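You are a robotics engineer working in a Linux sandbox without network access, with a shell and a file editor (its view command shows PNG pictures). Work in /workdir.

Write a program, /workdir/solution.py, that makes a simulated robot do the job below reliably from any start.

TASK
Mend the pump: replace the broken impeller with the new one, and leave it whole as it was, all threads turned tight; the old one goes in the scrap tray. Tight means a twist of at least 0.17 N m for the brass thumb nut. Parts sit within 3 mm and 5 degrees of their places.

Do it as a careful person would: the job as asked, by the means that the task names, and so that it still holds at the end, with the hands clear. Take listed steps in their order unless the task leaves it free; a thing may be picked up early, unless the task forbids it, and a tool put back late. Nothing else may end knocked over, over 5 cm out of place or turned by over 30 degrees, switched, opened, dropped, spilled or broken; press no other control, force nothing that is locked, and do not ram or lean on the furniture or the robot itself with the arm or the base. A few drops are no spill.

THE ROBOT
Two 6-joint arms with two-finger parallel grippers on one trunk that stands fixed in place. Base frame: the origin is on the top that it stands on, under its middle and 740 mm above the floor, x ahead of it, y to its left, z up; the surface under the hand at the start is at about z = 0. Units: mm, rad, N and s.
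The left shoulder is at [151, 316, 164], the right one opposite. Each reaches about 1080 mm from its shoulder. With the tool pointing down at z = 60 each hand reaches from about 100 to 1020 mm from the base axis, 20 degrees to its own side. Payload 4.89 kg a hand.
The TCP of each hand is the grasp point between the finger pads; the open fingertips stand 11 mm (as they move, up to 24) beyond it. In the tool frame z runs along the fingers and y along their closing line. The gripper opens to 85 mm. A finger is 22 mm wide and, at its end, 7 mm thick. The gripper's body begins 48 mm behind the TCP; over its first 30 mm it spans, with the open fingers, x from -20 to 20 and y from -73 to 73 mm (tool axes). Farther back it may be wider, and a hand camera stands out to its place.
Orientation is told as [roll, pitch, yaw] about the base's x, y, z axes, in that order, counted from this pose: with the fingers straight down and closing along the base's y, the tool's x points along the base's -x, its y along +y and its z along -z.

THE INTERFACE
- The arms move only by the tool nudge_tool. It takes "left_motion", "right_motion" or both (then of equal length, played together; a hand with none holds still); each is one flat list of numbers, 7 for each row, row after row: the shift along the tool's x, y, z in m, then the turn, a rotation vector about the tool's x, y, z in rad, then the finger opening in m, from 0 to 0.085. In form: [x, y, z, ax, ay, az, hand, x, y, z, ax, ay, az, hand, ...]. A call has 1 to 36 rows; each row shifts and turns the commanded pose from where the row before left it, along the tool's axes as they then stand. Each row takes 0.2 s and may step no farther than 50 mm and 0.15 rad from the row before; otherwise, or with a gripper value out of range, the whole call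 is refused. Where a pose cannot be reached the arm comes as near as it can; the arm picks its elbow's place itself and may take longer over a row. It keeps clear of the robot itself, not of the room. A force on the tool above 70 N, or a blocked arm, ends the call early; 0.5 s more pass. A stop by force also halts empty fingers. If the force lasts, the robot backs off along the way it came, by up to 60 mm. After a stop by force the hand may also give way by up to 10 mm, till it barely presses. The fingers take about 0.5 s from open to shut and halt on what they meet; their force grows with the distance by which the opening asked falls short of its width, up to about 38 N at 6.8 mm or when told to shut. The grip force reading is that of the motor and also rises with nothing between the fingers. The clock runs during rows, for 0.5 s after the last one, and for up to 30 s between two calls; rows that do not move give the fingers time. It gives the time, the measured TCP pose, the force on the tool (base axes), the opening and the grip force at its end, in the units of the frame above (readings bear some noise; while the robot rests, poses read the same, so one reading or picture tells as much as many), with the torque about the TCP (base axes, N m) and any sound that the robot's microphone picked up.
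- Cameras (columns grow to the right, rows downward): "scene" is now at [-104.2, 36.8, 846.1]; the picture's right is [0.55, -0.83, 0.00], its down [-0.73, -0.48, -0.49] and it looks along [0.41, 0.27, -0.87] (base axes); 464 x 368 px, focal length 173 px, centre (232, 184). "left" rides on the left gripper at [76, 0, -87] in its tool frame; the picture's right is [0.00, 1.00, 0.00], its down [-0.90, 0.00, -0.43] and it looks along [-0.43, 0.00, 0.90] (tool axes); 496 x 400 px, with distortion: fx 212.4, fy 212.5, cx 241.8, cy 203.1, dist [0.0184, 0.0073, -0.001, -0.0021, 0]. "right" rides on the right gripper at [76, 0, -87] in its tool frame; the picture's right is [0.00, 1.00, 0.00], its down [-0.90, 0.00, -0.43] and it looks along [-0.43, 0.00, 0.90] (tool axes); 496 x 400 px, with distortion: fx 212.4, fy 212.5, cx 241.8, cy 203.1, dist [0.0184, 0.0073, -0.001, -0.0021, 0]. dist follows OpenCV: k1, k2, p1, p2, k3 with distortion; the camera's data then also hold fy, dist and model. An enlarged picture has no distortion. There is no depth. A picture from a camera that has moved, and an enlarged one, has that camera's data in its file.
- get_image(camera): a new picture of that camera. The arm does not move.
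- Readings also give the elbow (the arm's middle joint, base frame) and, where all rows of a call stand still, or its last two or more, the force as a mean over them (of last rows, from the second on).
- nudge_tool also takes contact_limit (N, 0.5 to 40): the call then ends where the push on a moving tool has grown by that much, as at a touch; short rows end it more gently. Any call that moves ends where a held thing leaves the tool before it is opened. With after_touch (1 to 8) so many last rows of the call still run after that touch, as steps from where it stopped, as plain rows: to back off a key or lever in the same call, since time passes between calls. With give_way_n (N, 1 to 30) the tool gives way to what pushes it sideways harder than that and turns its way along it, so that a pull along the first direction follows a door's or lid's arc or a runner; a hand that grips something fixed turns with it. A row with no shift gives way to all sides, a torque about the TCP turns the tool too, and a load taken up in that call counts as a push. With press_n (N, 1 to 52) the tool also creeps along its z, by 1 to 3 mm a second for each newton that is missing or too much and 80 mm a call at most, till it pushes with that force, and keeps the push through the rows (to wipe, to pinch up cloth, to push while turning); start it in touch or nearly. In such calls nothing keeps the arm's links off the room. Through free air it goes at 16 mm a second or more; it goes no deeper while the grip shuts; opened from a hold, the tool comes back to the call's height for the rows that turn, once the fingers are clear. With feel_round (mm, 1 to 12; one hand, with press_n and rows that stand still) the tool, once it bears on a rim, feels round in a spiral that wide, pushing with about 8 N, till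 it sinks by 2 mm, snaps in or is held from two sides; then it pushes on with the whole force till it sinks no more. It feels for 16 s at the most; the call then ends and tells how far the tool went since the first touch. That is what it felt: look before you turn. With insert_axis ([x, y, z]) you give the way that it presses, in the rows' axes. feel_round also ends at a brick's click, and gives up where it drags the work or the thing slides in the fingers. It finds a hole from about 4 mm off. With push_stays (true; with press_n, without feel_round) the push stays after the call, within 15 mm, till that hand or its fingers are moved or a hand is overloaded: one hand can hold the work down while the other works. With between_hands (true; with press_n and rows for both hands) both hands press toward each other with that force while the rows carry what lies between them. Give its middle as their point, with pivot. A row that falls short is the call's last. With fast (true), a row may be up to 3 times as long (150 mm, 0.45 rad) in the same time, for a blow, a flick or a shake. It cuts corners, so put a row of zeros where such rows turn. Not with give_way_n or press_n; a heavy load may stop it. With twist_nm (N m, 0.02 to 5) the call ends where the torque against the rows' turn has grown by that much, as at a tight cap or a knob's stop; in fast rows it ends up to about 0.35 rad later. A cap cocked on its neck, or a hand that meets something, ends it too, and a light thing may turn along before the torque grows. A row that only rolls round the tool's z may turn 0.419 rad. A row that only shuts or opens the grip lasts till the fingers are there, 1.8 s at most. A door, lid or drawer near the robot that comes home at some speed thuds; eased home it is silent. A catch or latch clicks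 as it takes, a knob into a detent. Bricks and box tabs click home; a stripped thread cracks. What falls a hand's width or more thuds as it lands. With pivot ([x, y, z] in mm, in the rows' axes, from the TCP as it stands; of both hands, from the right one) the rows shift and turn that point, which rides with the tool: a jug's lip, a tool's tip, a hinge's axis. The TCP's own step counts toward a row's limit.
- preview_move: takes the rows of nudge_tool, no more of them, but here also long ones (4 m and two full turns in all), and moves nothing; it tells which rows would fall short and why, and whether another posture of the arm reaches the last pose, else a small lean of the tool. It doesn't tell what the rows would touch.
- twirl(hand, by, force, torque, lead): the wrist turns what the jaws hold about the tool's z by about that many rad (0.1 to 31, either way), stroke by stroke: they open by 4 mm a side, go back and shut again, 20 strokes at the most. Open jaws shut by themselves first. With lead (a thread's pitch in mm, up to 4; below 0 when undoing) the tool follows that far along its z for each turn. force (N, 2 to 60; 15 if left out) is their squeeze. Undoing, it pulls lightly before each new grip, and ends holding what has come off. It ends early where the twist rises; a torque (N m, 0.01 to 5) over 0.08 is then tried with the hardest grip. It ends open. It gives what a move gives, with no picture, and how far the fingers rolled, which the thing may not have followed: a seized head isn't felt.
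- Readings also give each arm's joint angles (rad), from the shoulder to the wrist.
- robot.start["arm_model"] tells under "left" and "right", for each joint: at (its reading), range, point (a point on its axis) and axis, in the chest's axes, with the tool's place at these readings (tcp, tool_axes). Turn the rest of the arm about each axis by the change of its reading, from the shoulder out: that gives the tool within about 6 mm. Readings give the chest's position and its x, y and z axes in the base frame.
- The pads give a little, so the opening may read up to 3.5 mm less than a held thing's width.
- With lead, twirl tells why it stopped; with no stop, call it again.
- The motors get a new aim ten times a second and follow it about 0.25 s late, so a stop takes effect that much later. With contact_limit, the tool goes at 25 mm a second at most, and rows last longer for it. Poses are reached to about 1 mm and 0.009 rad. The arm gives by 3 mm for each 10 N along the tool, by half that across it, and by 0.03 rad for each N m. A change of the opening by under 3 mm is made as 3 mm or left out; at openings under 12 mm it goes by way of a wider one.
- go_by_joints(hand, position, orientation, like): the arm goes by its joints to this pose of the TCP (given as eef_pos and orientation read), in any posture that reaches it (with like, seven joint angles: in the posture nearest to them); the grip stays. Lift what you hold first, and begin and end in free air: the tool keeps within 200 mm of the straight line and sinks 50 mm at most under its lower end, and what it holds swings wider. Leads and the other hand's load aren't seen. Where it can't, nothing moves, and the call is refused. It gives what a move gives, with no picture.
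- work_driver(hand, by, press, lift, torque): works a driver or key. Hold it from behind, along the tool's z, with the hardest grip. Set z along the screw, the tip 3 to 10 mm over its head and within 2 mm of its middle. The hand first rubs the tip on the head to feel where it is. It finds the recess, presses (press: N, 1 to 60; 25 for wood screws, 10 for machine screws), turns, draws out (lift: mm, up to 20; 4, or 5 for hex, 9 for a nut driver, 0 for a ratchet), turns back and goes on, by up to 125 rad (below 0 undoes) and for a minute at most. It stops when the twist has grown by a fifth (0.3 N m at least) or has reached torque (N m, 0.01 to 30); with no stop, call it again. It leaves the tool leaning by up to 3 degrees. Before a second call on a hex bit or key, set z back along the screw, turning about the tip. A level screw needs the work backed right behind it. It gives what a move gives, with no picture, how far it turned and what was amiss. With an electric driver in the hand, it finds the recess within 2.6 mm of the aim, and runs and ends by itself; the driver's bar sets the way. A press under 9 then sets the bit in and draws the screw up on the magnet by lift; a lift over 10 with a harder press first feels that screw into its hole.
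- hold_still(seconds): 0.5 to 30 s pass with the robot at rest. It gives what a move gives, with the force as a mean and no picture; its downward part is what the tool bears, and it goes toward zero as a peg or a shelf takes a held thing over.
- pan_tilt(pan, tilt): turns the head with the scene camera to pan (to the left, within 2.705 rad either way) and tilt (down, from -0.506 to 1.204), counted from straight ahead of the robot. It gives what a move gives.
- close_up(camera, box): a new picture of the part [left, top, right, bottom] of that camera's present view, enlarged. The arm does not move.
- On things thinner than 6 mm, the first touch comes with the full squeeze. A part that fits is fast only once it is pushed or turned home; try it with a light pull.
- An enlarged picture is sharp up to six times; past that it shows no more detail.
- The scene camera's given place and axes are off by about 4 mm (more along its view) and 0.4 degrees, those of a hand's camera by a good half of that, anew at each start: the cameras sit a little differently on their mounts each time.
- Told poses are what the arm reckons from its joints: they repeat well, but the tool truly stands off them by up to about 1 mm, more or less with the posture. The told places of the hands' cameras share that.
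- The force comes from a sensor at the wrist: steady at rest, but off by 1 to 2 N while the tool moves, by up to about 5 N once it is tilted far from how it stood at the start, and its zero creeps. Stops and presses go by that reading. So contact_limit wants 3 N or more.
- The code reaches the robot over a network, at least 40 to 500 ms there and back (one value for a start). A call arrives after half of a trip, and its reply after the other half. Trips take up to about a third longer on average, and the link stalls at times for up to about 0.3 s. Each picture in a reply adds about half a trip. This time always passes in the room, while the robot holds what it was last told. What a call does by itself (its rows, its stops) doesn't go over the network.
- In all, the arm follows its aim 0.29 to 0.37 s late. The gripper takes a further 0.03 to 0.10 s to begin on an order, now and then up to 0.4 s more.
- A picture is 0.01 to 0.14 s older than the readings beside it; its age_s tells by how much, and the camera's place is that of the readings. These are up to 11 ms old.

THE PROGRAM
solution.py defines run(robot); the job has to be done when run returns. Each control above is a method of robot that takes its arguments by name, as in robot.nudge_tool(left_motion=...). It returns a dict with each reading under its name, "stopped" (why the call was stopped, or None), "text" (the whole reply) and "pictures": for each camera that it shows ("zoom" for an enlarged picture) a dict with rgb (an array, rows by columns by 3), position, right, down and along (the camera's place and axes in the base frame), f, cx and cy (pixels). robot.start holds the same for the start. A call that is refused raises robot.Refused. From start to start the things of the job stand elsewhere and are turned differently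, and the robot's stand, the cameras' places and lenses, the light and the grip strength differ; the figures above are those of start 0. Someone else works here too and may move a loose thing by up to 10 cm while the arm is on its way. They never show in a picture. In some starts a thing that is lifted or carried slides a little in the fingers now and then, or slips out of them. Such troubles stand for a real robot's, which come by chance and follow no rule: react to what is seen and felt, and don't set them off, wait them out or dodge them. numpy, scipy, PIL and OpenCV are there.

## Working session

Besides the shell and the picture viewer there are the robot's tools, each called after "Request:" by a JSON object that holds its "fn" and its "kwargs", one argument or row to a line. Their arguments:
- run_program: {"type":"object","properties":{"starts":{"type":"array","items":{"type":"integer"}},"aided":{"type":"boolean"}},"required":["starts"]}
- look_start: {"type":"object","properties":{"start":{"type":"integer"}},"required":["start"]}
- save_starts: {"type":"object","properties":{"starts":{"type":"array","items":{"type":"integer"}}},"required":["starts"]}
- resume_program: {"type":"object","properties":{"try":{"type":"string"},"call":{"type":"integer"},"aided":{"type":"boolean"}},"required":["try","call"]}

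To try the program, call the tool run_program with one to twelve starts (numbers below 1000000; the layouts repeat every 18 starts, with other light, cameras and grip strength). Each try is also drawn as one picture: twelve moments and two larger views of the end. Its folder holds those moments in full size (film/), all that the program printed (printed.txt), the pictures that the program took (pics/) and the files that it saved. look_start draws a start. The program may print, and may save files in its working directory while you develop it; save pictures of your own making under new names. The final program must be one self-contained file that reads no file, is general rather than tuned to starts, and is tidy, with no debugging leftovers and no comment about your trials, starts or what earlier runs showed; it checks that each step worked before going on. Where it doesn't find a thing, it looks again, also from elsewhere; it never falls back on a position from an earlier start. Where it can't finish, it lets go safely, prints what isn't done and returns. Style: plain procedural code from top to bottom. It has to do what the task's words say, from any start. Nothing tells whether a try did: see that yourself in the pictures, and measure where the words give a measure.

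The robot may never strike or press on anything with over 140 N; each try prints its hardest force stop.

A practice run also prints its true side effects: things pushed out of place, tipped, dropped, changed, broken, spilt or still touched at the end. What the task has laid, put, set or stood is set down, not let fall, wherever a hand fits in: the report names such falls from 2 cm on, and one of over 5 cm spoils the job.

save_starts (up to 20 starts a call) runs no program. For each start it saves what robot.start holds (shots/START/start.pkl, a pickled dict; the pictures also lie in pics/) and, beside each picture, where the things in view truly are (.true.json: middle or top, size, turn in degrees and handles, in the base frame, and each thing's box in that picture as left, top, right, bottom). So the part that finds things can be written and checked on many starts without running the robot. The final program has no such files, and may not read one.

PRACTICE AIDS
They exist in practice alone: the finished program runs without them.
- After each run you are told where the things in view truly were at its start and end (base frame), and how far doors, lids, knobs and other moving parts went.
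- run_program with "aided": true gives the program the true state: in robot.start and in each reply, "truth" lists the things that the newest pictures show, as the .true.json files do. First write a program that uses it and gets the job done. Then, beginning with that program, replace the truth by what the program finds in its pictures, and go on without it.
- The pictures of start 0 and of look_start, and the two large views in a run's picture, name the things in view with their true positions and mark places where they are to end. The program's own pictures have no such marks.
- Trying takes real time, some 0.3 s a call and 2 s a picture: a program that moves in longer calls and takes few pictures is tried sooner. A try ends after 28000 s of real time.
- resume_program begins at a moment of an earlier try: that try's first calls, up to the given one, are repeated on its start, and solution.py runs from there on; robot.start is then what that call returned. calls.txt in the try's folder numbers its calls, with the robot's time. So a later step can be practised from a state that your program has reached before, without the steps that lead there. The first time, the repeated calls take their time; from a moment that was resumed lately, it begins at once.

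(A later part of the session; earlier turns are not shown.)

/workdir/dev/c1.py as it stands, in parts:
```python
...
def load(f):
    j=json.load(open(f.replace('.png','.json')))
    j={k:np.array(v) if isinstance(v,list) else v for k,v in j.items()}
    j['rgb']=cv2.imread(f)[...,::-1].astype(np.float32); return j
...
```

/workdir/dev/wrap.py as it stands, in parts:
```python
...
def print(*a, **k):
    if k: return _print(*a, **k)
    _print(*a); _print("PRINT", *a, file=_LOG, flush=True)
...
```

```bash
cd /workdir; sed -n 860,1300p dev/main.py
```

```text
    step = max(part.rims)[0] / 22
    middles = guess + 1.5 * step * np.mgrid[-18:19, -18:19, -18:19].reshape(3, -1).T
    views = []
    for pic in pics:
        along = unit(guess - pic["position"])
        right = unit(np.cross(pic["down"], along))
        view = with_frame({"f": np.linalg.norm(guess - pic["position"]) / step, "cx": 64, "cy": 64},
                          pic["position"], np.column_stack([right, np.cross(along, right), along]))
        colours = top_view(pic, guess + grid(np.zeros(3), 64 * step, step)[:128, :128] @ frame_of(view).T)
        gy, gx = np.gradient(np.log(colours + 20), axis=(0, 1))
        edges = ((gx + 1j * gy) ** 2).sum(2) / ((gx * gx + gy * gy).sum(2) + 0.04 ** 2)
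        u, v = np.int32(np.round(project(view, middles)) - 64) % 128
        views.append((view, fft2(np.complex64([edges, has_tint(colours, part.tint)])), v * 128 + u))
    best = (0.0, guess, UP)
    for z, angle in zip(np.linspace(-1, 1, 1500), np.pi * (3 - np.sqrt(5)) * np.arange(1500)):
        axis = np.sqrt(1 - z * z) * way(angle) + z * UP
        scores = np.mean([ifft2((spectra * fft2(sketch(view, part, guess, axis)).conj()).sum(0)).real.ravel()[shifts]
                          for view, spectra, shifts in views], axis=0)
        if scores.max() > best[0]:
            best = (scores.max(), middles[scores.argmax()], axis)
    return best


def lowest_point(part, middle, axis):
    return ring_points(part, part.outline, middle, axis)[..., 2].min()


def examine(job, part, guess, turn):
    """The middle and the axis of the part if it lies near the guess, or None."""
    views = views_of(job, part, guess, turn)
    if views is None:
        return None
    score, middle, axis = fit_pose(views, part, fit_pose(views, part, guess)[1])
    highest = CLEAR if apart(middle, job.shaft) < 100 + part.radius else TRAY_TOP
    if score > 0.6 and -10 < lowest_point(part, middle, axis) < highest and not is_taken(job, part, middle):
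        return middle, axis
    return None


def search(job, part):
    """Look for a part round the hand, the pump and farther out, then from new sides; give its middle and axis."""
    viewpoints = [pose(job)[0], job.shaft] + [job.shaft + 270 * way(job.along + angle) for angle in ALL_ROUND[::3]]
    viewpoints = [around for around in viewpoints if in_reach(job, around, 60) and around[0] > 200]
    play(job, rise_rows(job, 40, 40.0))
    job.opening["left"] = 85
    for turn in (0.0, 0.5, -0.5):
        seen = []
        for around in viewpoints:
            pics = []
            for yaw in arm_swing(job, around) + turn + np.array([-2.1, 0, 2.1]) * (-1 if wrist_angle(job) > 0 else 1):
                go_to_look(job, at(around - 50 * way(yaw), 270), yaw)
                pics.append(picture(job))
            for guess in likely_middles(job, pics, part, around):
                if all(np.linalg.norm(guess - other) > 8 for other in seen):
                    seen.append(guess)
                    found = examine(job, part, guess, turn)
                    if found:
                        return found
    raise Lost(f"the {part.name} is nowhere to be seen")


def plan_grips(job, part, middle, axis):
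    """The grips on a part that lies anyhow, each with the lean of the tool that then brings it nearest to upright."""
    floor = lowest_point(part, middle, axis)
    fingers = np.array([(side * x, 0, z) for side in (-1, 1) for x, z in ((HALF_FINGER, TIP), (20, -48))])
    plans = []
    for (z, width, ledge), yaw, lean in product(part.holds, ALL_ROUND + bearing(axis), LEANS):
        askew, tilt = abs(axis @ way(yaw + np.pi / 2)), np.arctan2(axis @ way(yaw), axis[2])
        point = middle + (z - part.height / 2) * axis
        axes, cos, sin, spare = upright(yaw, lean), np.cos(lean), abs(np.sin(lean)), point[2] - floor - 1.5
        depth = min(5.0, spare / (cos + sin))
        side = max(0.0, depth * cos + HALF_FINGER * sin - spare) / max(sin, 0.1)
        position = point - axes @ [-np.sign(axes[2, 0]) * side, 0, TIP - depth]
        if askew > 0.2 or depth < 2 or np.min((position + fingers @ axes.T - middle) @ axis) + part.height / 2 < ledge:
            continue
        after = np.clip(lean + tilt, LEANS[0], part.lean)
        left = abs(lean + tilt - after)
        opening = width + (14 if part is not HOUSING else 22)
        merit = ease(job, position, yaw, opening, lean) - 20 * left - 6 * abs(lean + tilt) - 10 * askew + 2 * depth
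        plans.append(SimpleNamespace(merit=merit, start=position - 50 * axes[:, 2], position=position, yaw=yaw,
                                     lean=lean, after=after, left=left, width=width, opening=opening))
    return plans


def take_best(job, plans):
    """Go to the start of the best plan that the arm can follow to its position."""
    for plan in sorted((plan for plan in plans if plan.merit > -90), key=lambda plan: -plan.merit)[:25]:
        axes = upright(plan.yaw, plan.lean)
        job.opening["left"] = plan.opening
        travel(job, at(plan.position - WRIST_BACK * axes[:, 2], HIGH), plan.yaw)
        path = [pose(job), (at(plan.start, HIGH), axes), (plan.start, axes), (plan.position, axes)]
        rows = [row for start, end in zip(path, path[1:]) for row in line_rows(start, end, 1000)]
        if "every row is in reach" in job.robot.preview_move(left_motion=motion_of(job, rows))["text"]:
            move(job, *path[1], pause=1)
            if play(job, line_rows(pose(job), path[2], 10.0), contact_limit=6):
                raise Trouble("something is in the way of the hand")
            return plan
    raise Trouble(f"the hand finds no way to handle the {job.astray.name} as it lies")


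def stand_up(job, part, middle, axis):
    """Pick a part up as it lies, turn it as far toward upright as the hand can, and set it on the board."""
    plan = take_best(job, plan_grips(job, part, middle, axis))
    axes = upright(plan.yaw, plan.lean)
    play(job, rest_rows(2) + line_rows(pose(job), (plan.position, axes), 3.0), contact_limit=4)
    if np.linalg.norm(pose(job)[0] - plan.position) > 4:
        move(job, plan.start, axes)
        raise Trouble(f"something is in the way of the grip on the {part.name}")
    grip(job, part, plan.width)
    inside = (middle - pose(job)[0]) @ axes
    if middle[2] < FLANGE_TOP and apart(middle, job.shaft) < 70 + part.radius:
        lift(job, 14, 40 * unit(at(middle - job.shaft, 0)))
    lift(job, 50)
    spot = free_spot(job, part)
    landings = []
    for yaw in ALL_ROUND:
        position = spot + part.height / 2 * UP - upright(yaw, plan.after) @ inside
        merit = ease(job, position + 5 * UP, yaw, plan.opening, plan.after)
        landings.append(SimpleNamespace(merit=merit, start=position + (part.radius + 10) * UP, position=position,
                                        yaw=yaw, lean=plan.after, opening=0))
    landing = take_best(job, landings)
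    if feel_down(job, landing.position[2] - 12, near=100) is None:
        raise Trouble(f"the {part.name} does not meet the board")
    set_fingers(job, plan.opening + 6)
    position, axes = pose(job)
    move(job, position - 50 * axes[:, 2], axes, step=10.0)
    if plan.left < 0.3:
        note_place(job, part, spot)


def recover(job):
    """Bring the part that has gone astray back to stand on the board."""
    part = job.astray
    rounds = 0
    while part.name not in job.lying:
        rounds += 1
        if rounds > 4:
            raise Trouble(f"the {part.name} does not stay upright")
        middle, axis = search(job, part)
        studs = [which for which in (0, 1) if apart(middle, stud_place(job, which, 0)) < 4 and middle[2] > EAR_TOP]
        if part in NUTS and studs and axis[2] > 0.95:
            unscrew_nut(job, part, studs[0])
            lay_aside(job)
        else:
            stand_up(job, part, middle, axis)
    job.astray = None


# ---------------------------------------------------------------- taking the pump apart

def unscrew_nut(job, nut, which):
    foot = measure(job, nut, stud_place(job, which, EAR_TOP))
    job.opening["left"] = nut.opening
    travel(job, foot + (nut.grip + 25) * UP, arm_swing(job, foot) - WRIST_LIMIT)
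    settle(job, foot + nut.grip * UP, tool_yaw(job))
    free, still = push(job), twist(job)
    risen = foot[2]
    for _ in range(14):
        grip(job, nut)
        play(job, roll_rows(-STROKE) + rest_rows(2))
        if abs(twist(job) - still) < 0.1:
            risen += PITCH * STROKE / (2 * np.pi)
        if risen > THREAD_START - 0.5:
            play(job, rise_rows(job, 4, 2.0) + rest_rows(3))
            if push(job) - free > -2.5:
                return lift(job)
            play(job, rise_rows(job, -4, 2.0))
        job.held, job.opening["left"] = None, nut.opening - 2
        follow = rise_rows(job, min(risen, THREAD_START) + nut.grip - height(job), 2.0)
        play(job, rest_rows(2) + follow + roll_rows(STROKE))
    raise Trouble(f"the {nut.name} does not come off")


def take_nut_off(job, which):
    if NUTS[which].name not in job.lying:
        unscrew_nut(job, NUTS[which], which)
        lay_aside(job)


def take_housing_off(job):
    if HOUSING.name in job.lying:
        return
    foot = measure(job, HOUSING, at(job.shaft, FLANGE_TOP))
    job.opening["left"] = HOUSING.opening
    travel(job, foot + (HOUSING.grip + 30) * UP, job.heading)
    settle(job, foot + HOUSING.grip * UP, job.heading)
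    grip(job, HOUSING)
    lift(job, STUD_TOP + 4 - FLANGE_TOP)
    lay_aside(job)


def hold_motor(job):
    """Lean the right fingertips on the flange, either side of the nearer stud."""
    inward = job.heading if way(job.heading) @ way(job.along) > 0 else job.heading + np.pi
    axes = upright(inward, np.pi / 4)
    touch = at(job.shaft - 42 * way(inward), FLANGE_TOP) - axes @ [11, 0, 24]
    back = touch - 80 * axes[:, 2] + 6 * UP
    job.opening["right"] = 24
    job.retreat = [(RIGHT_REST, upright(0))]
    for position in (back + 90 * UP, back):
        move(job, position, axes, "right", step=30.0)
        job.retreat.append((position, axes))
    move(job, touch + 6 * UP, axes, "right", step=30.0)
    free = push(job, "right")
    if not play(job, rise_rows(job, -12, 1.0, "right"), "right", contact_limit=5):
        raise Trouble("the right hand does not meet the flange")
    for _ in range(8):
        if push(job, "right") - free > 22:
            return
        play(job, rise_rows(job, -2, 1.0, "right") + rest_rows(2), "right")
    raise Trouble("the right hand cannot hold the motor down")


def release_motor(job):
    if job.retreat:
        play(job, rise_rows(job, 20, 5.0, "right"), "right")
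    while job.retreat:
        move(job, *job.retreat[-1], "right", step=30.0)
        job.retreat.pop()


def pull_old_impeller(job):
    job.shaft = at(measure(job, SEAL, at(job.shaft, FLANGE_TOP)), 0)
    hub = at(job.shaft, FLANGE_TOP + OLD_IMPELLER.grip)
    job.opening["left"] = OLD_IMPELLER.opening
    travel(job, at(hub, safe_height(job)), job.along + np.pi)
    hold_motor(job)
    yaw = tool_yaw(job)
    move(job, hub + 12 * UP, step=20.0)
    settle(job, hub, yaw)
    free = push(job)
    grip(job, OLD_IMPELLER)
    for _ in range(16):
        play(job, rise_rows(job, 2, 1.0) + rest_rows(2))
        if height(job) > hub[2] + 7 and push(job) - free > -3:
            lift(job)
            return release_motor(job)
    play(job, rise_rows(job, GIVE * (push(job) - free), 2.0))
    set_fingers(job, OLD_IMPELLER.opening)
    raise Trouble("the old impeller does not come off")


def see_tray(job, around):
    travel(job, at(around + 50 * way(job.along), 220), job.along, pause=1)
    return spot_tray(job, picture(job), around)


def scrap_old_impeller(job):
    if OLD_IMPELLER.name in job.lying:
        fetch(job, OLD_IMPELLER)
    else:
        pull_old_impeller(job)
    last = [] if job.tray is None else [job.tray]
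    for around in 2 * last + [job.shaft + a * way(job.along) for a in (220, 100, -200)]:
        if see_tray(job, around) and put_down(job, job.tray, clear_yaw(job, job.tray, OLD_IMPELLER), 12):
            foot = job.tray
            if not see_tray(job, foot) or apart(job.tray, foot) > 20:
                raise Trouble("the old impeller is not in the tray")
            return
    raise Trouble("the scrap tray is not found")


# ---------------------------------------------------------------- putting it together

def fit_impeller(job):
    seat = at(measure(job, SEAL, at(job.shaft, FLANGE_TOP)), FLANGE_TOP)
    job.shaft = at(seat, 0)
    points = fetch(job, IMPELLER)
    travel(job, seat + (35 + IMPELLER.grip) * UP, job.heading)
    settle(job, seat + 26 * UP, job.heading, points[0])
    free = push(job)
    touch = feel_down(job, seat[2] + points[0, 2] - 3, near=18)
    if touch is None or touch - points[0, 2] > seat[2] + 11:
        raise Trouble("the new impeller does not go onto the shaft")
    for _ in range(14):
        play(job, rise_rows(job, -2, 1.0) + rest_rows(2))
        if "snap" in job.reading["text"] or push(job) - free > 45:
            break
    play(job, rise_rows(job, GIVE * (push(job) - free), 2.0) + rest_rows(2))
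    for _ in range(6):
        play(job, rise_rows(job, 1.5, 1.0) + rest_rows(2))
        if push(job) - free < -6:
            break
    else:
        raise Trouble("the new impeller does not hold on the shaft")
    play(job, rise_rows(job, GIVE * (push(job) - free), 2.0))
    set_fingers(job, IMPELLER.opening)


def slide_on(job, tip, yaw, points, seat):
    """Lower the held part over the tip of a stud, or of both, until its foot bears at the height of the seat."""
    middle = points.mean(0)
    check_hold(job, points)
    for _ in range(3):
        settle(job, tip + 4 * UP, yaw, middle, within=0.35)
        check_hold(job, points)
        over = height(job)
        touch = feel_down(job, seat + middle[2] - 8, near=60, limit=5)
        if touch is not None and touch - middle[2] < seat + 1.7:
            return
        play(job, rise_rows(job, over - height(job), 2.0))
    raise Trouble(f"the {job.held.name} does not go down over the thread")


def fit_housing(job):
    take_studs(job, measure_stud(job, 0), measure_stud(job, 1))
    points = fetch(job, HOUSING)
    yaw = job.heading - bearing(upright(0) @ (points[0] - points[1]))
    travel(job, at(job.shaft, safe_height(job)), yaw, pause=1)
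    slide_on(job, (stud_place(job, 0, STUD_TOP) + stud_place(job, 1, STUD_TOP)) / 2, yaw, points, FLANGE_TOP)
    set_fingers(job, HOUSING.opening)


def screw_nut_down(job, nut):
    for _ in range(12):
        if play(job, rise_rows(job, -PITCH, 1.0) + roll_rows(STROKE) + rest_rows(1), twist_nm=0.12):
            return
        job.held, job.opening["left"] = None, nut.opening - 2
        play(job, rest_rows(2) + roll_rows(-STROKE))
        grip(job, nut)
    set_fingers(job, nut.opening)
    raise Trouble(f"the {nut.name} does not take the thread")


def tighten_nut(job, nut):
    """Turn on slowly until the twist is far over tight once or well over it often; let go without turning back."""
    set_fingers(job, nut.opening - 2)
    play(job, roll_rows(wrist_angle(job) - 2.0))
    settle(job, at(pose(job)[0], EAR_TOP + nut.grip), tool_yaw(job))
    still = twist(job)
    grip(job, nut)
    twists = []
    for _ in range(45):
        play(job, roll_rows(0.08, 0.04) + rest_rows(2))
        twists.append(twist(job) - still)
        if sum(value - TIGHT for value in twists if value > TIGHT) > TIGHT:
            print(f"The {nut.name} is tightened to {max(twists):.2f} N m.")
            return set_fingers(job, nut.opening)
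    set_fingers(job, nut.opening)
    raise Trouble(f"the {nut.name} does not get tight")


def fit_nut(job, which):
    nut = NUTS[which]
    tip = measure_stud(job, which)
    points = fetch(job, nut)
    travel(job, at(tip, safe_height(job)), arm_swing(job, tip) + WRIST_LIMIT, pause=1)
    slide_on(job, tip, tool_yaw(job), points, THREAD_START)
    job.astray = nut
    screw_nut_down(job, nut)
    tighten_nut(job, nut)
    if abs(measure(job, nut, stud_place(job, which, EAR_TOP))[2] - EAR_TOP) > 1.2:
        raise Trouble(f"the {nut.name} is not down on the housing")
    job.astray = None


# ---------------------------------------------------------------- the job

def new_job(robot):
    job = SimpleNamespace(robot=robot, reading=robot.start, opening={"left": 85, "right": 85}, held=None, astray=None,
                          retreat=[], tray=None, rim=[], level=0.0, lens=np.zeros(7), gains=np.ones(3), lying={},
                          base=at(robot.start["arm_model"]["left"]["point"][0], 0))
    position, axes = pose(job)
    camera = robot.start["pictures"]["left"]
    job.mount = (axes.T @ (camera["position"] - position), axes.T @ frame_of(camera))
    return job


def look_round(job):
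    move(job, RIGHT_REST, upright(0), "right")
    find_pump(job)
    take_level(job)
    calibrate(job)
    survey(job)


def empty_hands(job):
    release_motor(job)
    if job.held:
        lay_aside(job)


def keep_trying(job, step):
    """Do a step; after trouble, bring the part in hand or astray back to the board and begin the step again."""
    for tries_left in reversed(range(TRIES)):
        try:
            empty_hands(job)
            if job.astray:
                recover(job)
            return step(job)
        except Trouble as trouble:
            if not tries_left:
                raise
            print(f"Trying again: {trouble}.")


STEPS = [
    ("find the pump", look_round),
    ("take the first nut off", lambda job: take_nut_off(job, 0)),
    ("take the second nut off", lambda job: take_nut_off(job, 1)),
    ("take the housing off", take_housing_off),
    ("put the old impeller in the tray", scrap_old_impeller),
    ("press the new impeller on", fit_impeller),
    ("put the housing back", fit_housing),
    ("screw the first nut tight", lambda job: fit_nut(job, 0)),
    ("screw the second nut tight", lambda job: fit_nut(job, 1)),
]


def run(robot):
    job = new_job(robot)
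    for index, (_, step) in enumerate(STEPS):
        try:
            keep_trying(job, step)
        except (Trouble, Lost, robot.Refused) as trouble:
            print(f"Stopped: {trouble}. Not done: {', '.join(name for name, _ in STEPS[index:])}.")
            break
    else:
        print("The pump is mended.")
    try:
        empty_hands(job)
        travel(job, at(pose(job)[0], 300), tool_yaw(job))
    except (Trouble, robot.Refused) as trouble:
        print(f"The hands are not clear: {trouble}.")
```

```bash
cd /workdir; cat dev/rs.sh; cat dev/around.py; cat dev/throw.py; cat dev/build.py; ls runs | tail -20
```

```text
#!/bin/bash
# rs.sh TRY [max lines]: the story of the recoveries in a try
python3 - "$@" <<'P'
import sys,re
L=open(f'/workdir/runs/{sys.argv[1]}/log.txt').read().split('\n'); n=int(sys.argv[2]) if len(sys.argv)>2 else 60
skip=int(sys.argv[3]) if len(sys.argv)>3 else 0
last={}; out=[]; part=None; call=''
N={'first nut':'brass thumb nut','second nut':'brass thumb nut','housing':'pump housing','old impeller':'broken impeller','new impeller':'new impeller'}
rnd=lambda s: re.sub(r'\s+',' ',re.sub(r'(-?\d+\.\d\d)\d+',r'\1',s.replace('np.float64','').replace('np.float32','').replace('array','')))
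for l in L:
    m=re.match(r'\s+TRUE (.*?) (\[.*)',l)
    if m: last[m[1]]=m[2].replace('.0','')
    if l.startswith('#'): call=l.split()[0]
    if l.startswith(('THROWN','RECOVERED','PRINT')): out.append(call+' '+l[:110])
    m=re.match(r'\s+= take_best \[\] (.*)',l)
    if m: out.append(f'{call}  best '+re.sub(r'start=.*?\]\), |namespace|position=|[()]|, width.*','',rnd(m[1]))[:130])
    m=re.match(r'\s+= (search|plan_grip) \[.(.*?).\] (.*)',l)
    if m: out.append(f'{call}  {m[1]} {rnd(m[3])[:150]}'+(f'  TRUE {last.get(N[m[2]])}' if m[1]=='search' else ''))
print('\n'.join(out[skip:skip+n]))
P
import sys,re
L=[l for l in open(f'/workdir/runs/{sys.argv[1]}/log.txt').read().split('\n') if 'fit_edge' not in l and 'TRUE' not in l and 'clear_yaw' not in l and 'fit_pose' not in l]
ks=[k for k,l in enumerate(L) if l.startswith('PRINT') and sys.argv[2] in l]
k=ks[int(sys.argv[5]) if len(sys.argv)>5 else 0]
for m in L[k-int(sys.argv[3]):k+int(sys.argv[4])]:
    if m.startswith('#'):
        p=re.search(r'p=\[.*?\] o=\[.*?\]',m); o=re.search(r'op=\S+ j6=\S+',m)
        if p: print(m.split()[0],m.split()[2][-30:],p[0],o[0],m[o.end():][:260].strip())
    else: print('  ',re.sub(r'(\.\d\d)\d+',r'\1',re.sub(r'np.float64|array|namespace|start=.*?\]\), ','',m.strip()))[:170])
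# practice: let parts fall anyhow, then recover them
import pickle as _p2
_KEYS = []
_rng = None
_DATA = []
def _small(pic): return {**pic, "rgb": np.uint8(np.clip(pic["rgb"], 0, 255))}
_lm, _fp = likely_middles, fit_pose
def likely_middles(job, pics, part, around):
    out = _lm(job, pics, part, around)
    _DATA.append(dict(tag="over", part=part.name, pics=[_small(p) for p in pics], around=around, shaft=job.shaft, heading=job.heading, lying=dict(job.lying), true=dict(job.robot.seen)))
    _p2.dump(_DATA, open("search.pkl", "wb")); _fp.job = job
    return out
def fit_pose(pics, part, guess):
    out = _fp(pics, part, guess)
    if not _DATA or _DATA[-1].get("id") != id(pics):
        _DATA.append(dict(tag="zoom", id=id(pics), part=part.name, pics=[_small(p) for p in pics], guess=guess, true=dict(_fp.job.robot.seen)))
        _p2.dump(_DATA, open("search.pkl", "wb"))
    return out
def _let_fall(job, mode):
    global _rng
    if _rng is None: _rng = np.random.default_rng(int(abs(job.lens[0]) * 1e6) + _SEED)
    part = job.held
    if mode == "any": mode = _rng.choice(["pump", "lean", "lean"])
    if mode == "pump":
        place = job.shaft + _rng.uniform(-60, 60) * way(job.along) + _rng.uniform(-35, 35) * way(job.along + np.pi / 2)
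        travel(job, at(place, safe_height(job)), tool_yaw(job))
    else:
        place = free_spot(job, part) + at(_rng.uniform(-15, 15, 2), 0)
        place = at(place, part.radius + _rng.uniform(45, 80)); lean = _rng.uniform(-1.45, -1.1); job.astray = part
        take_best(job, [SimpleNamespace(merit=ease(job, place, yaw, 50, lean) + _rng.uniform(0, 10), yaw=yaw, lean=lean, opening=0, start=place, position=place) for yaw in ALL_ROUND])
    set_fingers(job, part.opening + 10)
    job.astray = part
    _log("THROWN", part.name, mode)
    move(job, pose(job)[0] + 40 * UP, pose(job)[1], pause=4)
def _throw(part, mode="any"):
    def step(job):
        if getattr(job, "tkey", None) is not step.__dict__.setdefault("k", len(_KEYS)): job.thrown = []; job.tkey = step.k; _KEYS.append(0)
        if part.name not in job.thrown:
            fetch(job, part); job.thrown.append(part.name)
            _let_fall(job, mode)
            raise Trouble("(thrown)")
        _log("RECOVERED", part.name)
    return ("throw " + part.name, step)
def _old(job):
    if OLD_IMPELLER.name in job.lying: return
    pull_old_impeller(job); lay_aside(job)
_outer = keep_trying
_SEED = 2
STEPS[:] = STEPS[:2] + [_throw(NUTS[0]), _throw(IMPELLER)] + STEPS[2:4] + [_throw(HOUSING), ("old", _old), _throw(OLD_IMPELLER), _throw(NUTS[1], "lean"), STEPS[4]]
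"""build.py [until] [try step] : main.py + practice logging -> solution.py"""
import sys,pickle,base64,zlib,re,json,numpy as np
until=int(sys.argv[1]) if len(sys.argv)>1 else 99
state,frm,first=None,0,0
if len(sys.argv)>3:
    d='/workdir/runs/'+sys.argv[2]; frm=int(sys.argv[3])
    st=pickle.load(open(f'{d}/job{frm}.pkl','rb'))
    st['_mapc']=st['map'][110,110].copy(); st['map']=None
    pic=pickle.load(open('/workdir/shots/%d/start.pkl'%(int(d.split('start')[-1])%18),'rb'))['pictures']['left']
    try:
        j=json.load(open(f'{d}/pics/000_left.json')); pic.update({k:j[k] for k in('f','fy','cx','cy','dist')})
    except Exception as e: pass
    pic['rgb']=np.zeros_like(pic['rgb']); st['_pic']=pic
    state=base64.b64encode(zlib.compress(pickle.dumps(st))).decode()
    first=int(re.search(rf'==== step {frm} .* after call (\d+)',open(f'{d}/log.txt').read()).group(1))
    print('resume at call',first)
import os
main=open('/workdir/dev/main.py').read()
if os.environ.get('X'): main+='\n'+open('/workdir/dev/'+os.environ['X']+'.py').read()
spy=[n for n in 'locate fit_edge measure measure_stud feel_down spot_pump spot_part spot_tray free_spot find_board held_points clear_yaw ears_of'.split()+open('/workdir/dev/spy.txt').read().split() if f'def {n}(' in main]
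open('/workdir/solution.py','w').write(main+f'\n_UNTIL={until}\n_FROM={frm}\n_FIRST_CALL={first}\n_SPY={spy}\n_STATE={state!r}\n'+open('/workdir/dev/wrap.py').read())
029_start3009
029_start3010
029_start3011
029_start3012
029_start3013
029_start3014
029_start3015
029_start3016
029_start3017
030_start2020
030_start3012
030_start3016
031_start2020
032_start2020
033_start10
033_start13
033_start15
033_start17
033_start6
033_start9
```

```bash
cd /workdir; cat runs/033_start17/printed.txt | cut -c1-200 | tail -30; echo ------; cat runs/033_start10/printed.txt | cut -c1-200 | tail -30
```

```text
Trying again: (thrown).
Trying again: the left hand did not get to [209.  28.  49.].
Trying again: (thrown).
Trying again: (thrown).
Trying again: (thrown).
Trying again: the left hand did not get to [318. 146. 230.].
Stopped: the second nut is nowhere to be seen. Not done: throw second nut, put the old impeller in the tray.
The hands are not clear: the left hand did not get to [ 175. -214.  300.].
------
Trying again: (thrown).
Trying again: (thrown).
Trying again: (thrown).
Trying again: the hand finds no way to handle the housing as it lies.
Trying again: the hand finds no way to handle the housing as it lies.
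Trying again: the hand finds no way to handle the housing as it lies.
Trying again: the hand finds no way to handle the housing as it lies.
Trying again: the hand finds no way to handle the housing as it lies.
Trying again: the hand finds no way to handle the housing as it lies.
Trying again: the hand finds no way to handle the housing as it lies.
Trying again: the hand finds no way to handle the housing as it lies.
Trying again: the hand finds no way to handle the housing as it lies.
Trying again: the hand finds no way to handle the housing as it lies.
Stopped: the hand finds no way to handle the housing as it lies. Not done: throw housing, old, throw old impeller, throw second nut, put the old impeller in the tray.
```

```bash
cd /workdir; dev/rs.sh 033_start17 60 | tail -14; python3 dev/around.py 033_start17 "318. 146" 14 30 | cut -c1-330
```

```text
#353 RECOVERED housing
#397  best merit=26.78, yaw=0.26, lean=-1.18, opening=0, [171.27, 43.45, 81.58]
#398 THROWN old impeller lean
#399 PRINT Trying again: (thrown).
#412  search (([92.88, 10.9 , 23.64]), ([-0.69, -0.49, -0.53]))  TRUE [((93, 11, 23), 133, 115)]
#416  best merit=-32.69, [105.71, 19.97, 46.91], yaw=-2.52, lean=0.34, after=0.6, left=1.87
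#423  best merit=19.51, [178.64, 69.64, 44.06], yaw=4.45, lean=0.6, opening=0
#439  search (([172.85, 47.69, 24.59]), ([-0.22, -0.84, -0.51]))  TRUE [((172, 48, 23), 174, 115)]
#443  best merit=17.74, [172.23, 45.31, 44.39], yaw=1.31, lean=0.69, after=-1.22, left=0.18
#450  best merit=-8.91, [174.16, 29.96, 19.68], yaw=4.71, lean=-1.22, opening=0
#453 RECOVERED old impeller
#454 PRINT Trying again: the left hand did not get to [318. 146. 230.].
#572 PRINT Stopped: the second nut is nowhere to be seen. Not done: throw second nut, put the old impeller in the t
#573 PRINT The hands are not clear: the left hand did not get to [ 175. -214.  300.].
   = free_spot ['old impeller'] [173.77  49.66  11.  ]
#447 and_up>take_best>travel>arrive p=[174.3, -197.2, 240.9] o=[0.004, -0.005, -1.571] op=35.1 j6=-0.398 
#449 stand_up>take_best>move>arrive p=[174.7, 29.4, 241.8] o=[-0.01, 1.227, -1.585] op=35.1 j6=-0.145 
#450 recover>stand_up>take_best p=[173.9, 30.0, 49.8] o=[-0.007, 1.22, -1.571] op=35.1 j6=-0.145 
   = take_best [] (merit=(-8.91), position=([174.16,  29.96,  19.68]), yaw=(4.71), lean=(-1.22), opening=0)
#451 recover>stand_up>feel_down p=[174.1, 29.9, 32.0] o=[-0.007, 1.216, -1.571] op=35.1 j6=-0.145 STOP stopped in row 21 (left hand): the force on the tool changed by as much as was asked; the commanded pose now lies on the row's line, as far along as the tool got
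   = feel_down [] 31.94
#452 recover>stand_up>set_fingers p=[174.1, 29.8, 32.0] o=[-0.005, 1.217, -1.571] op=55.9 j6=-0.145 
#453 recover>stand_up>move>arrive p=[173.9, -16.7, 49.4] o=[-0.007, 1.216, -1.571] op=55.9 j6=-0.134 
   ==== step 8 throw old impeller after call 453; level 0.72 lens [-0.9  -0.22  3.59  3.33 -0.64  0.29 -7.42] shaft [314.74 265.67   0.  ] heading 0.78 {'first nut': ([242.7
   RECOVERED old impeller
   ==== step 9 throw second nut after call 453; level 0.72 lens [-0.9  -0.22  3.59  3.33 -0.64  0.29 -7.42] shaft [314.74 265.67   0.  ] heading 0.78 {'first nut': ([242.77,
#454 fetch>find_part>travel>arrive p=[173.9, -17.0, 67.5] o=[-0.007, 1.216, -1.571] op=85.3 j6=-0.134 
   PRINT Trying again: the left hand did not get to [318. 146. 230.].
#455 recover>search p=[174.0, -16.8, 107.8] o=[-0.005, 1.215, -1.571] op=85.3 j6=-0.134 
#456 earch>go_to_look>travel>arrive p=[174.7, -213.8, 175.9] o=[0.005, 0.168, -1.562] op=85.3 j6=-0.351 
#458 earch>go_to_look>travel>arrive p=[174.9, -213.8, 175.7] o=[0.005, 0.164, -1.56] op=85.3 j6=-0.351 
#460 earch>go_to_look>travel>arrive p=[174.8, -213.8, 176.9] o=[0.005, 0.164, -1.56] op=85.3 j6=-0.351 
   = likely_middles ['second nut'] [([ 95.8 , -34.45,  26.11])]
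#462 ws_of>go_to_look>travel>arrive p=[174.8, -213.9, 176.9] o=[0.005, 0.164, -1.56] op=85.3 j6=-0.351 
#463 earch>go_to_look>travel>arrive p=[174.8, -213.9, 176.9] o=[0.005, 0.164, -1.56] op=85.3 j6=-0.351 
#465 earch>go_to_look>travel>arrive p=[174.8, -213.9, 176.9] o=[0.005, 0.164, -1.56] op=85.3 j6=-0.351 
#467 earch>go_to_look>travel>arrive p=[174.8, -213.9, 176.9] o=[0.005, 0.164, -1.56] op=85.3 j6=-0.351 
   = likely_middles ['second nut'] []
#469 earch>go_to_look>travel>arrive p=[174.8, -213.9, 176.9] o=[0.005, 0.164, -1.56] op=85.3 j6=-0.351 
#471 earch>go_to_look>travel>arrive p=[174.8, -213.9, 176.9] o=[0.005, 0.164, -1.56] op=85.3 j6=-0.351 
#473 earch>go_to_look>travel>arrive p=[174.8, -213.9, 176.9] o=[0.005, 0.164, -1.56] op=85.3 j6=-0.351 
   = likely_middles ['second nut'] []
#475 earch>go_to_look>travel>arrive p=[174.8, -213.9, 176.9] o=[0.005, 0.164, -1.56] op=85.3 j6=-0.351 
#477 earch>go_to_look>travel>arrive p=[174.8, -213.9, 176.9] o=[0.005, 0.164, -1.56] op=85.3 j6=-0.351 
#479 earch>go_to_look>travel>arrive p=[174.8, -213.9, 176.9] o=[0.005, 0.164, -1.56] op=85.3 j6=-0.351 
```

```bash
cd /workdir; dev/rs.sh 033_start10 60 | tail -26 | head -12; python3 dev/around.py 033_start10 "no way" 24 3 | cut -c1-300; grep -n "take_studs\|= measure " runs/033_start10/log.txt | head -5 | cut -c1-200
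```

```text
#137  best merit=19.79, [170.78, 137.6 , 52.52], yaw=1.83, lean=0.17, opening=0
#140 RECOVERED new impeller
#201 THROWN housing pump
#202 PRINT Trying again: (thrown).
#215  search (([405.75, 378.05, 40.05]), ([-0.76, -0.45, -0.48]))  TRUE [((404, 369, 47), 130, 117)]
#215 PRINT Trying again: the hand finds no way to handle the housing as it lies.
#228  search (([405.61, 377.55, 33.91]), ([-0.76, -0.45, -0.48]))  TRUE [((404, 369, 47), 130, 117)]
#228 PRINT Trying again: the hand finds no way to handle the housing as it lies.
#241  search (([404.76, 379.05, 38. ]), ([-0.76, -0.45, -0.48]))  TRUE [((404, 369, 47), 130, 117)]
#241 PRINT Trying again: the hand finds no way to handle the housing as it lies.
#254  search (([404.75, 378.25, 38. ]), ([-0.76, -0.45, -0.48]))  TRUE [((404, 369, 47), 130, 117)]
#254 PRINT Trying again: the hand finds no way to handle the housing as it lies.
   = locate ['ear'] [379.3  364.03  11.  ]
   = held_points ['housing'] [[-53.62   0.    63.92]
   [ 48.7    0.15  63.92]]
#199 fetch>lift p=[413.6, 398.3, 84.8] o=[-0.003, 0.0, 0.787] op=28.4 j6=0.457 
#200 travel>arrive p=[371.7, 255.6, 216.0] o=[0.007, -0.002, 0.787] op=28.4 j6=0.887 
#201 set_fingers p=[371.7, 255.6, 215.9] o=[0.007, -0.002, 0.787] op=56.3 j6=0.887 
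   THROWN housing pump
#202 move>arrive p=[371.8, 256.0, 255.7] o=[0.007, -0.002, 0.787] op=56.3 j6=0.885 
   PRINT Trying again: (thrown).
#203 recover>search p=[371.6, 256.2, 295.6] o=[0.005, -0.002, 0.787] op=56.3 j6=0.883 
#204 earch>go_to_look>travel>arrive p=[392.7, 210.3, 270.3] o=[0.002, 0.0, 1.998] op=85.3 j6=2.211 
#206 earch>go_to_look>travel>arrive p=[322.0, 259.8, 270.4] o=[0.004, 0.0, -0.089] op=85.3 j6=0.01 
#208 earch>go_to_look>travel>arrive p=[400.7, 297.2, 269.6] o=[0.007, -0.002, -2.191] op=85.3 j6=-2.227 
   = likely_middles ['housing'] [([407.8, 376. ,  60.5])]
#210 ws_of>go_to_look>travel>arrive p=[456.7, 424.5, 180.2] o=[0.0, -0.003, -2.356] op=85.3 j6=-2.714 
#212 ws_of>go_to_look>travel>arrive p=[369.1, 310.5, 179.9] o=[-0.003, 0.0, -2.096] op=85.3 j6=-2.175 
#214 ws_of>go_to_look>travel>arrive p=[373.7, 435.5, 180.3] o=[0.002, 0.002, -1.052] op=85.3 j6=-1.541 
   = search ['housing'] (([405.75, 378.05,  40.05]), ([-0.76, -0.45, -0.48]))
   PRINT Trying again: the hand finds no way to handle the housing as it lies.
#216 recover>search p=[373.6, 435.3, 220.5] o=[0.004, 0.002, -1.052] op=85.3 j6=-1.541 
#217 earch>go_to_look>travel>arrive p=[376.0, 485.2, 270.5] o=[-0.004, -0.002, -1.609] op=85.3 j6=-2.241 
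83:      = measure ['first nut'] [387.99 268.06 107.81]
288:      = measure ['second nut'] [315.29 195.46 108.12]
345:      = measure ['housing'] [349.8  230.2   74.05]
```

View /workdir/runs/033_start10/film.png

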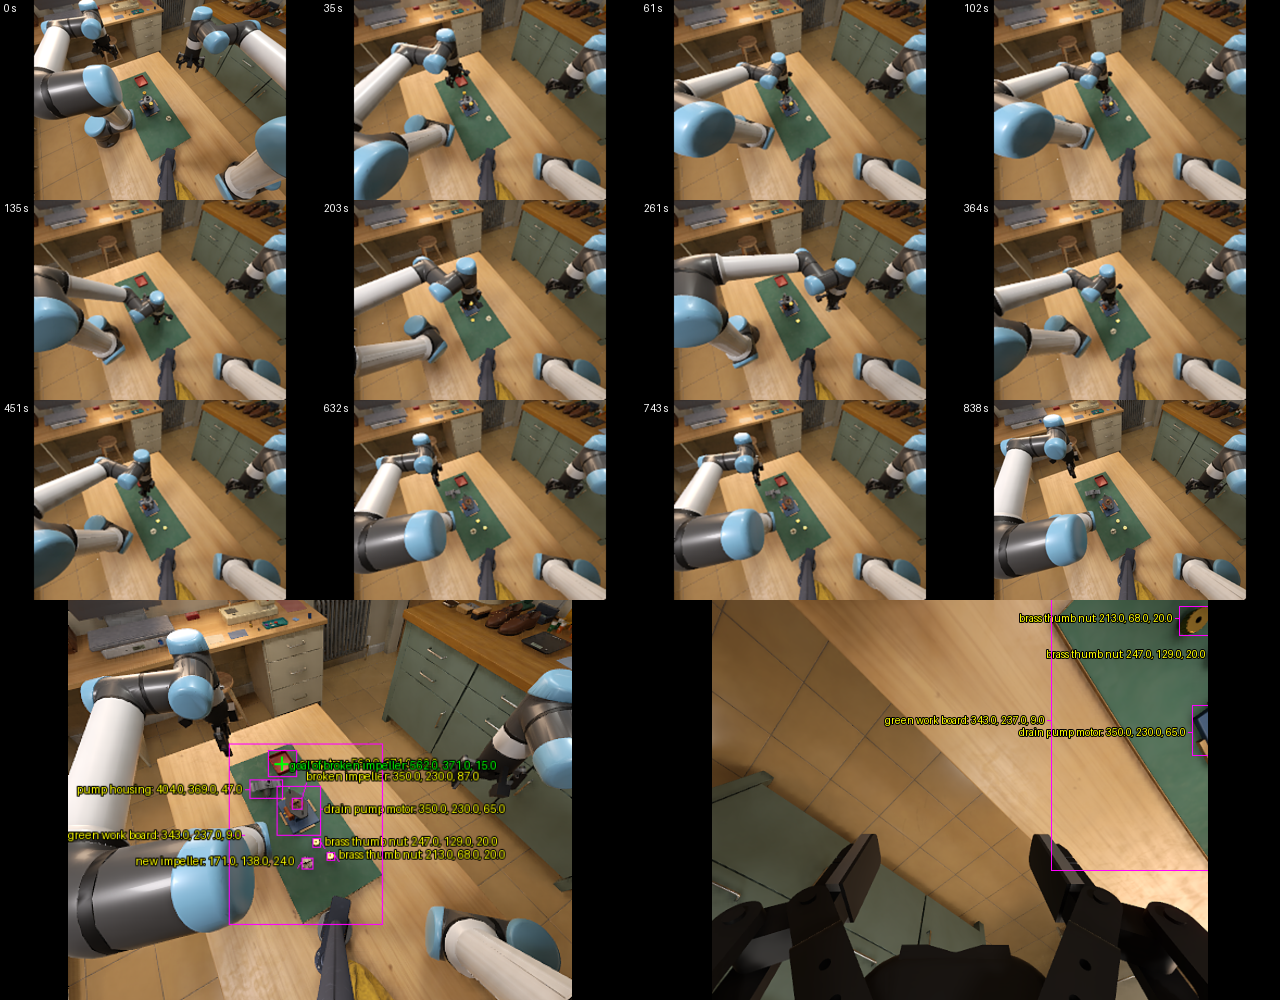

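```bash
cd /workdir; dev/rs.sh 033_start13 60 | tail -22 | head -14; python3 dev/around.py 033_start13 "did not get" 16 6 | cut -c1-420; echo; echo =====15; python3 dev/around.py 033_start15 "did not get" 10 4 | cut -c1-420
```

```text
#162  best merit=1.06, [260.6 , 132.45, 41.82], yaw=1.06, lean=-0.17, after=0.6, left=0.75
#169  best merit=19.38, [242.64, 123.88, 36.89], yaw=0.78, lean=0.6, opening=0
#185  search (([248.72, 129.32, 20.85]), ([0.5 , 0.54, 0.68]))  TRUE [((247, 129, 22), 124, 48), ((315, 195, 116), -135, 0)]
#189  best merit=22.83, [252.66, 133.59, 41.54], yaw=0.82, lean=-0.17, after=0.6, left=0.05
#196  best merit=19.37, [238.04, 127.6 , 37.45], yaw=0.0, lean=0.6, opening=0
#199 RECOVERED first nut
#210 THROWN new impeller pump
#211 PRINT Trying again: (thrown).
#224  search (([248.59, 270.29, 24.59]), ([ 0.38, 0.72, -0.58]))  TRUE [((249, 270, 24), -2, 123)]
#228  best merit=-12.01, [252.55, 277.87, 37.37], yaw=1.08, lean=-1.22, after=0.6, left=0.37
#232 PRINT Trying again: the left hand did not get to [278. 247. 240.].
#233 PRINT Trying again: the left hand did not get to [171. 140.  98.].
#234 PRINT Trying again: the left hand did not get to [171. 140.  98.].
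#235 PRINT Trying again: the left hand did not get to [171. 140.  98.].
#221 ws_of>go_to_look>travel>arrive p=[319.0, 248.2, 180.1] o=[0.005, 0.002, -0.264] op=85.3 j6=-0.119 
#223 ws_of>go_to_look>travel>arrive p=[198.7, 185.4, 181.4] o=[-0.002, 0.005, 1.047] op=85.3 j6=1.566 
   = search ['new impeller'] (([248.59, 270.29,  24.59]), ([ 0.38,  0.72, -0.58]))
#225 and_up>take_best>travel>arrive p=[357.0, 479.0, 241.0] o=[0.002, 0.005, 1.085] op=50.5 j6=0.431 
#227 stand_up>take_best>move>arrive p=[275.8, 319.1, 240.7] o=[0.005, 1.219, 1.1] op=50.5 j6=0.138 
#228 recover>stand_up>take_best p=[274.0, 319.2, 54.2] o=[0.005, 1.219, 1.1] op=50.5 j6=0.136 
   = take_best [] (merit=(-12.01), position=([252.55, 277.87,  37.37]), yaw=(1.08), lean=(-1.22), after=(0.6), left=(0.37), width=36.2, opening=50.2)
#229 recover>stand_up p=[252.5, 278.1, 38.5] o=[-0.009, 1.222, 1.081] op=50.5 j6=0.154 
#230 over>stand_up>grip>set_fingers p=[252.5, 278.1, 38.6] o=[-0.01, 1.222, 1.081] op=38.0 j6=0.154 
#231 recover>stand_up>lift p=[252.0, 277.8, 88.4] o=[-0.009, 1.222, 1.081] op=38.0 j6=0.154 
   = free_spot ['new impeller'] [170.56 140.36  11.  ]
#232 and_up>take_best>travel>arrive p=[252.0, 277.8, 95.3] o=[-0.01, 1.222, 1.081] op=38.0 j6=0.154 
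   PRINT Trying again: the left hand did not get to [278. 247. 240.].
   = free_spot ['new impeller'] [170.56 140.36  11.  ]
#233 y_aside>put_down>travel>arrive p=[252.0, 277.8, 95.2] o=[-0.01, 1.222, 1.081] op=38.0 j6=0.154 
   PRINT Trying again: the left hand did not get to [171. 140.  98.].
   = free_spot ['new impeller'] [170.56 140.36  11.  ]
#234 y_aside>put_down>travel>arrive p=[252.0, 277.8, 95.2] o=[-0.01, 1.222, 1.081] op=38.0 j6=0.154 

=====15
#126 and_up>take_best>travel>arrive p=[221.9, 625.1, 240.3] o=[-0.002, 0.0, -1.051] op=27.5 j6=-2.489 
#128 stand_up>take_best>move>arrive p=[254.4, 568.5, 240.9] o=[-0.002, -0.349, -1.04] op=27.5 j6=-2.557 
#129 recover>stand_up>take_best p=[254.0, 568.9, 90.8] o=[-0.002, -0.351, -1.049] op=27.5 j6=-2.566 
   = take_best [] (merit=(27.55), position=([262.42, 553.67,  43.41]), yaw=(5.23), lean=(0.34), after=(0.34), left=(0.0), width=13.7, opening=27.7)
#130 recover>stand_up p=[262.9, 554.1, 44.5] o=[-0.002, -0.351, -1.049] op=27.5 j6=-2.522 
#131 over>stand_up>grip>set_fingers p=[262.8, 554.1, 44.6] o=[0.007, -0.349, -1.052] op=13.6 j6=-2.531 
#132 recover>stand_up>lift p=[262.5, 553.8, 94.6] o=[0.007, -0.349, -1.052] op=13.6 j6=-2.531 
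   = free_spot ['new impeller'] [221.04 150.63  11.  ]
#133 and_up>take_best>travel>arrive p=[250.1, 470.2, 210.3] o=[-0.005, 0.0, -1.676] op=13.6 j6=-2.674 
   PRINT Trying again: the left hand did not get to [307. 173. 240.].
   = free_spot ['new impeller'] [221.04 150.63  11.  ]
#134 y_aside>put_down>travel>arrive p=[251.8, 469.3, 209.8] o=[0.0, 0.005, -1.682] op=13.6 j6=-2.674 
   PRINT Trying again: the left hand did not get to [221. 151.  98.].
```

```bash
cd /workdir; cat dev/wrap.py | head -90; python3 - <<'P'
import pickle,numpy as np
s=pickle.load(open('shots/0/start.pkl','rb'))
np.set_printoptions(precision=2,suppress=True)
for h in ('left','right'):
    m=s['arm_model'][h]
    for k,v in m.items(): print(h,k,np.array(v).tolist())
P
```

```text
# ================= practice-only logging =================
import pickle as _pk, traceback as _tb, inspect as _ins
np.set_printoptions(precision=2, suppress=True, linewidth=250)
_LOG = open("log.txt", "w")
def _log(*a): print(*a, file=_LOG, flush=True)
_print = print
def print(*a, **k):
    if k: return _print(*a, **k)
    _print(*a); _print("PRINT", *a, file=_LOG, flush=True)
def _stack(): return ">".join(f.function for f in _ins.stack(0)[::-1] if f.function in globals() and not f.function.startswith("_") and f.function not in ("run", "play", "keep_trying"))
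class _Robot:
    def __init__(s, r): s._r = r; s.start = r.start; s.Refused = r.Refused; s.n = _FIRST_CALL; s.seen = {}
    def __getattr__(s, name):
        def call(**k):
            s.n += 1
            r = getattr(s._r, name)(**k)
            if "left_eef_pos" in r:
                h = "right" if "right_motion" in k else "left"
                t = r["text"].split("\n"); i = [j for j, l in enumerate(t) if l.startswith("head pan")]
                extra = [l for l in (t[i[0] + 1:] if i else []) if l.strip() and "mean force" not in l and not l.startswith("stopped") and not l.startswith("truth")]
                opts = {a: b for a, b in k.items() if "motion" not in a}
                _log(f"#{s.n} t={r['t']} {_stack()} {h[0]} n={len(k.get(h + '_motion', [])) // 7} {opts or ''} p={r[h + '_eef_pos']} o={r[h + '_orientation']} F={r.get(h + '_mean force', r[h + '_contact_force'])} Tz={r[h + '_wrist_torque'][2]} op={r[h + '_opening']} j6={r[h + '_joint angles'][6]} {('STOP ' + str(r["stopped"])[:260]) if r['stopped'] else ''} {str(extra)[:200] if extra else ''}")
            else:
                _log(f"#{s.n} {_stack()} {name}")
            count = {}
            for t in r.get("truth", []):
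                if "centre" not in t: continue
                key = t["name"]; val = (tuple(t["centre"]), t.get("yaw"), t.get("tilt"))
                count.setdefault(key, []).append(val)
            for key, vals in count.items():
                if any(v not in s.seen.get(key, []) for v in vals): _log("        TRUE", key, vals); s.seen[key] = vals
            return r
        return call
def _spy(name):
    f = globals()[name]
    def g(*a, **k):
        out = f(*a, **k)
        _log("      =", name, [x.name for x in a if hasattr(x, "circles")], out)
        return out
    globals()[name] = g
for _n in _SPY: _spy(_n)
_real_run, _real_new = run, new_job
def _stepper(i, name, f):
    def g(job):
        if i < _FROM: return
        if i >= _UNTIL: return
        _pk.dump({k: v for k, v in vars(job).items() if k not in ("robot", "reading")}, open(f"job{i}.pkl", "wb"))
        _log(f"==== step {i} {name} after call {job.robot.n}; level {job.level:.2f} lens {job.lens * [1, 1, 1, 1e3, 1e3, 1e3, 1e3]} shaft {getattr(job, 'shaft', None)} heading {getattr(job, 'heading', 0):.4f}", {k: v[0] for k, v in job.lying.items()})
        try: f(job)
        except Trouble: raise
        except Exception:
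            _log(_tb.format_exc()); raise
    return g
STEPS[:] = [(n, _stepper(i, n, f)) for i, (n, f) in enumerate(STEPS)]
def new_job(robot):
    if _STATE is None: return _real_new(robot)
    import base64, zlib
    state = _pk.loads(zlib.decompress(base64.b64decode(_STATE)))
    robot.start = {**robot.start, "pictures": {"left": state.pop("_pic")}}
    job = SimpleNamespace(robot=robot, reading=robot.start, **state)
    if job.held: job.held = [p for p in (*NUTS, HOUSING, IMPELLER, OLD_IMPELLER) if p.name == job.held.name][0]
    if not hasattr(job, "map") or job.map is None: job.map = grid(job._mapc, 330, 3.0)
    return job
def run(robot):
    _real_run(_Robot(robot))
left at [-0.72152, -0.20106, 0.00017, 1.85145, 1.64811, 1.57202, -0.72361]
left range [[-2.96706, 2.96706], [-1.65806, 1.95477], [0.0, 0.0], [0.03491, 2.86234], [-1.15192, 4.76475], [-2.96706, 2.96706], [-3.05433, 3.05433]]
left point [[60.0, 420.0, 0.0], [151.1, 316.4, 0.0], [151.1, 316.4, 0.0], [0.9, 358.7, 416.5], [294.3, 616.8, 385.3], [378.2, 521.4, 385.3], [453.0, 587.4, 285.1]]
left axis [[0.0, 0.0, -1.0], [-0.6605, 0.7508, 0.0], [0.0, 0.0, 0.0], [-0.6605, 0.7508, 0.0], [0.6605, -0.7508, 0.0], [0.7508, 0.6605, -0.0023], [0.0025, 0.0006, 1.0]]
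left slides [False, False, False, False, False, False, False]
left tcp [452.6, 587.3, 143.0]
left tool_axes [[-1.0, 0.0022, 0.0025], [0.0022, 1.0, -0.0006], [-0.0025, -0.0006, -1.0]]
right at [0.70389, 0.12217, 0.0, 1.52001, 1.64218, 1.5701, 0.70407]
right range [[-2.96706, 2.96706], [-1.65806, 1.95477], [0.0, 0.0], [0.03491, 2.86234], [-1.15192, 4.76475], [-2.96706, 2.96706], [-3.05433, 3.05433]]
right point [[60.0, -420.0, 0.0], [-29.3, -314.8, 0.0], [-29.3, -314.8, 0.0], [94.9, -381.2, 421.9], [393.0, -128.1, 393.9], [310.8, -31.3, 393.9], [387.0, 33.5, 294.0]]
right axis [[0.0, 0.0, 1.0], [-0.6472, 0.7623, 0.0], [0.0, 0.0, 0.0], [-0.6472, 0.7623, 0.0], [0.6472, -0.7623, 0.0], [-0.7623, -0.6472, -0.0001], [-0.0004, 0.0005, -1.0]]
right slides [False, False, False, False, False, False, False]
right tcp [386.9, 33.6, 151.9]
right tool_axes [[-1.0, 0.0001, 0.0004], [0.0001, 1.0, 0.0005], [-0.0004, 0.0005, -1.0]]
```

```bash
cd /workdir; grep "^#232 " runs/033_start13/log.txt; grep "^#133 " runs/033_start15/log.txt; grep "^#454 \|^#456 " runs/033_start17/log.txt; grep -h "^ *232\b" runs/033_start13/calls.txt | cut -c1-400; echo; echo "blocked travels in ordinary runs:"; grep -l "did not get to" runs/0[2-3]*/printed.txt | tr '\n' ' '; cat dev/ed.py
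```

```text
#232 t=577.9 recover>stand_up>take_best>travel>arrive l n=26  p=[252.0, 277.8, 95.3] o=[-0.01, 1.222, 1.081] F=[-0.1, 1.9, -1.0] Tz=0.1 op=38.0 j6=0.154  
#133 t=305.2 recover>stand_up>take_best>travel>arrive l n=20  p=[250.1, 470.2, 210.3] o=[-0.005, 0.0, -1.676] F=[-0.1, 0.2, 0.1] Tz=-0.02 op=13.6 j6=-2.674  
#454 t=1135.5 fetch>find_part>travel>arrive l n=28  p=[173.9, -17.0, 67.5] o=[-0.007, 1.216, -1.571] F=[-1.8, 7.1, 1.1] Tz=-0.28 op=85.3 j6=-0.134  
#456 t=1139.5 recover>search>go_to_look>travel>arrive l n=28  p=[174.7, -213.8, 175.9] o=[0.005, 0.168, -1.562] F=[-0.2, 1.3, -0.6] Tz=-0.01 op=85.3 j6=-0.351  
232 577.9 s nudge_tool

blocked travels in ordinary runs:
runs/022_start0/printed.txt runs/022_start1/printed.txt runs/022_start17/printed.txt runs/022_start2/printed.txt runs/022_start3/printed.txt runs/022_start4/printed.txt runs/022_start5/printed.txt runs/022_start7/printed.txt runs/022_start8/printed.txt runs/022_start9/printed.txt runs/024_start10/printed.txt runs/024_start6/printed.txt runs/027_start2014/printed.txt runs/030_start2020/printed.txt runs/031_start2020/printed.txt runs/033_start13/printed.txt runs/033_start15/printed.txt runs/033_start17/printed.txt """helpers for editing main.py"""
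s=open('/workdir/dev/main.py').read()
def rep(a,b,n=1):
    global s
    assert s.count(a)==n,(s.count(a),a)
    s=s.replace(a,b)
def block(start,end,new):
    global s
    i=s.index(start); j=s.index(end,i) if end else len(s)
    s=s[:i]+new+s[j:]
def save():
    compile(s,'main','exec'); open('/workdir/dev/main.py','w').write(s)
```

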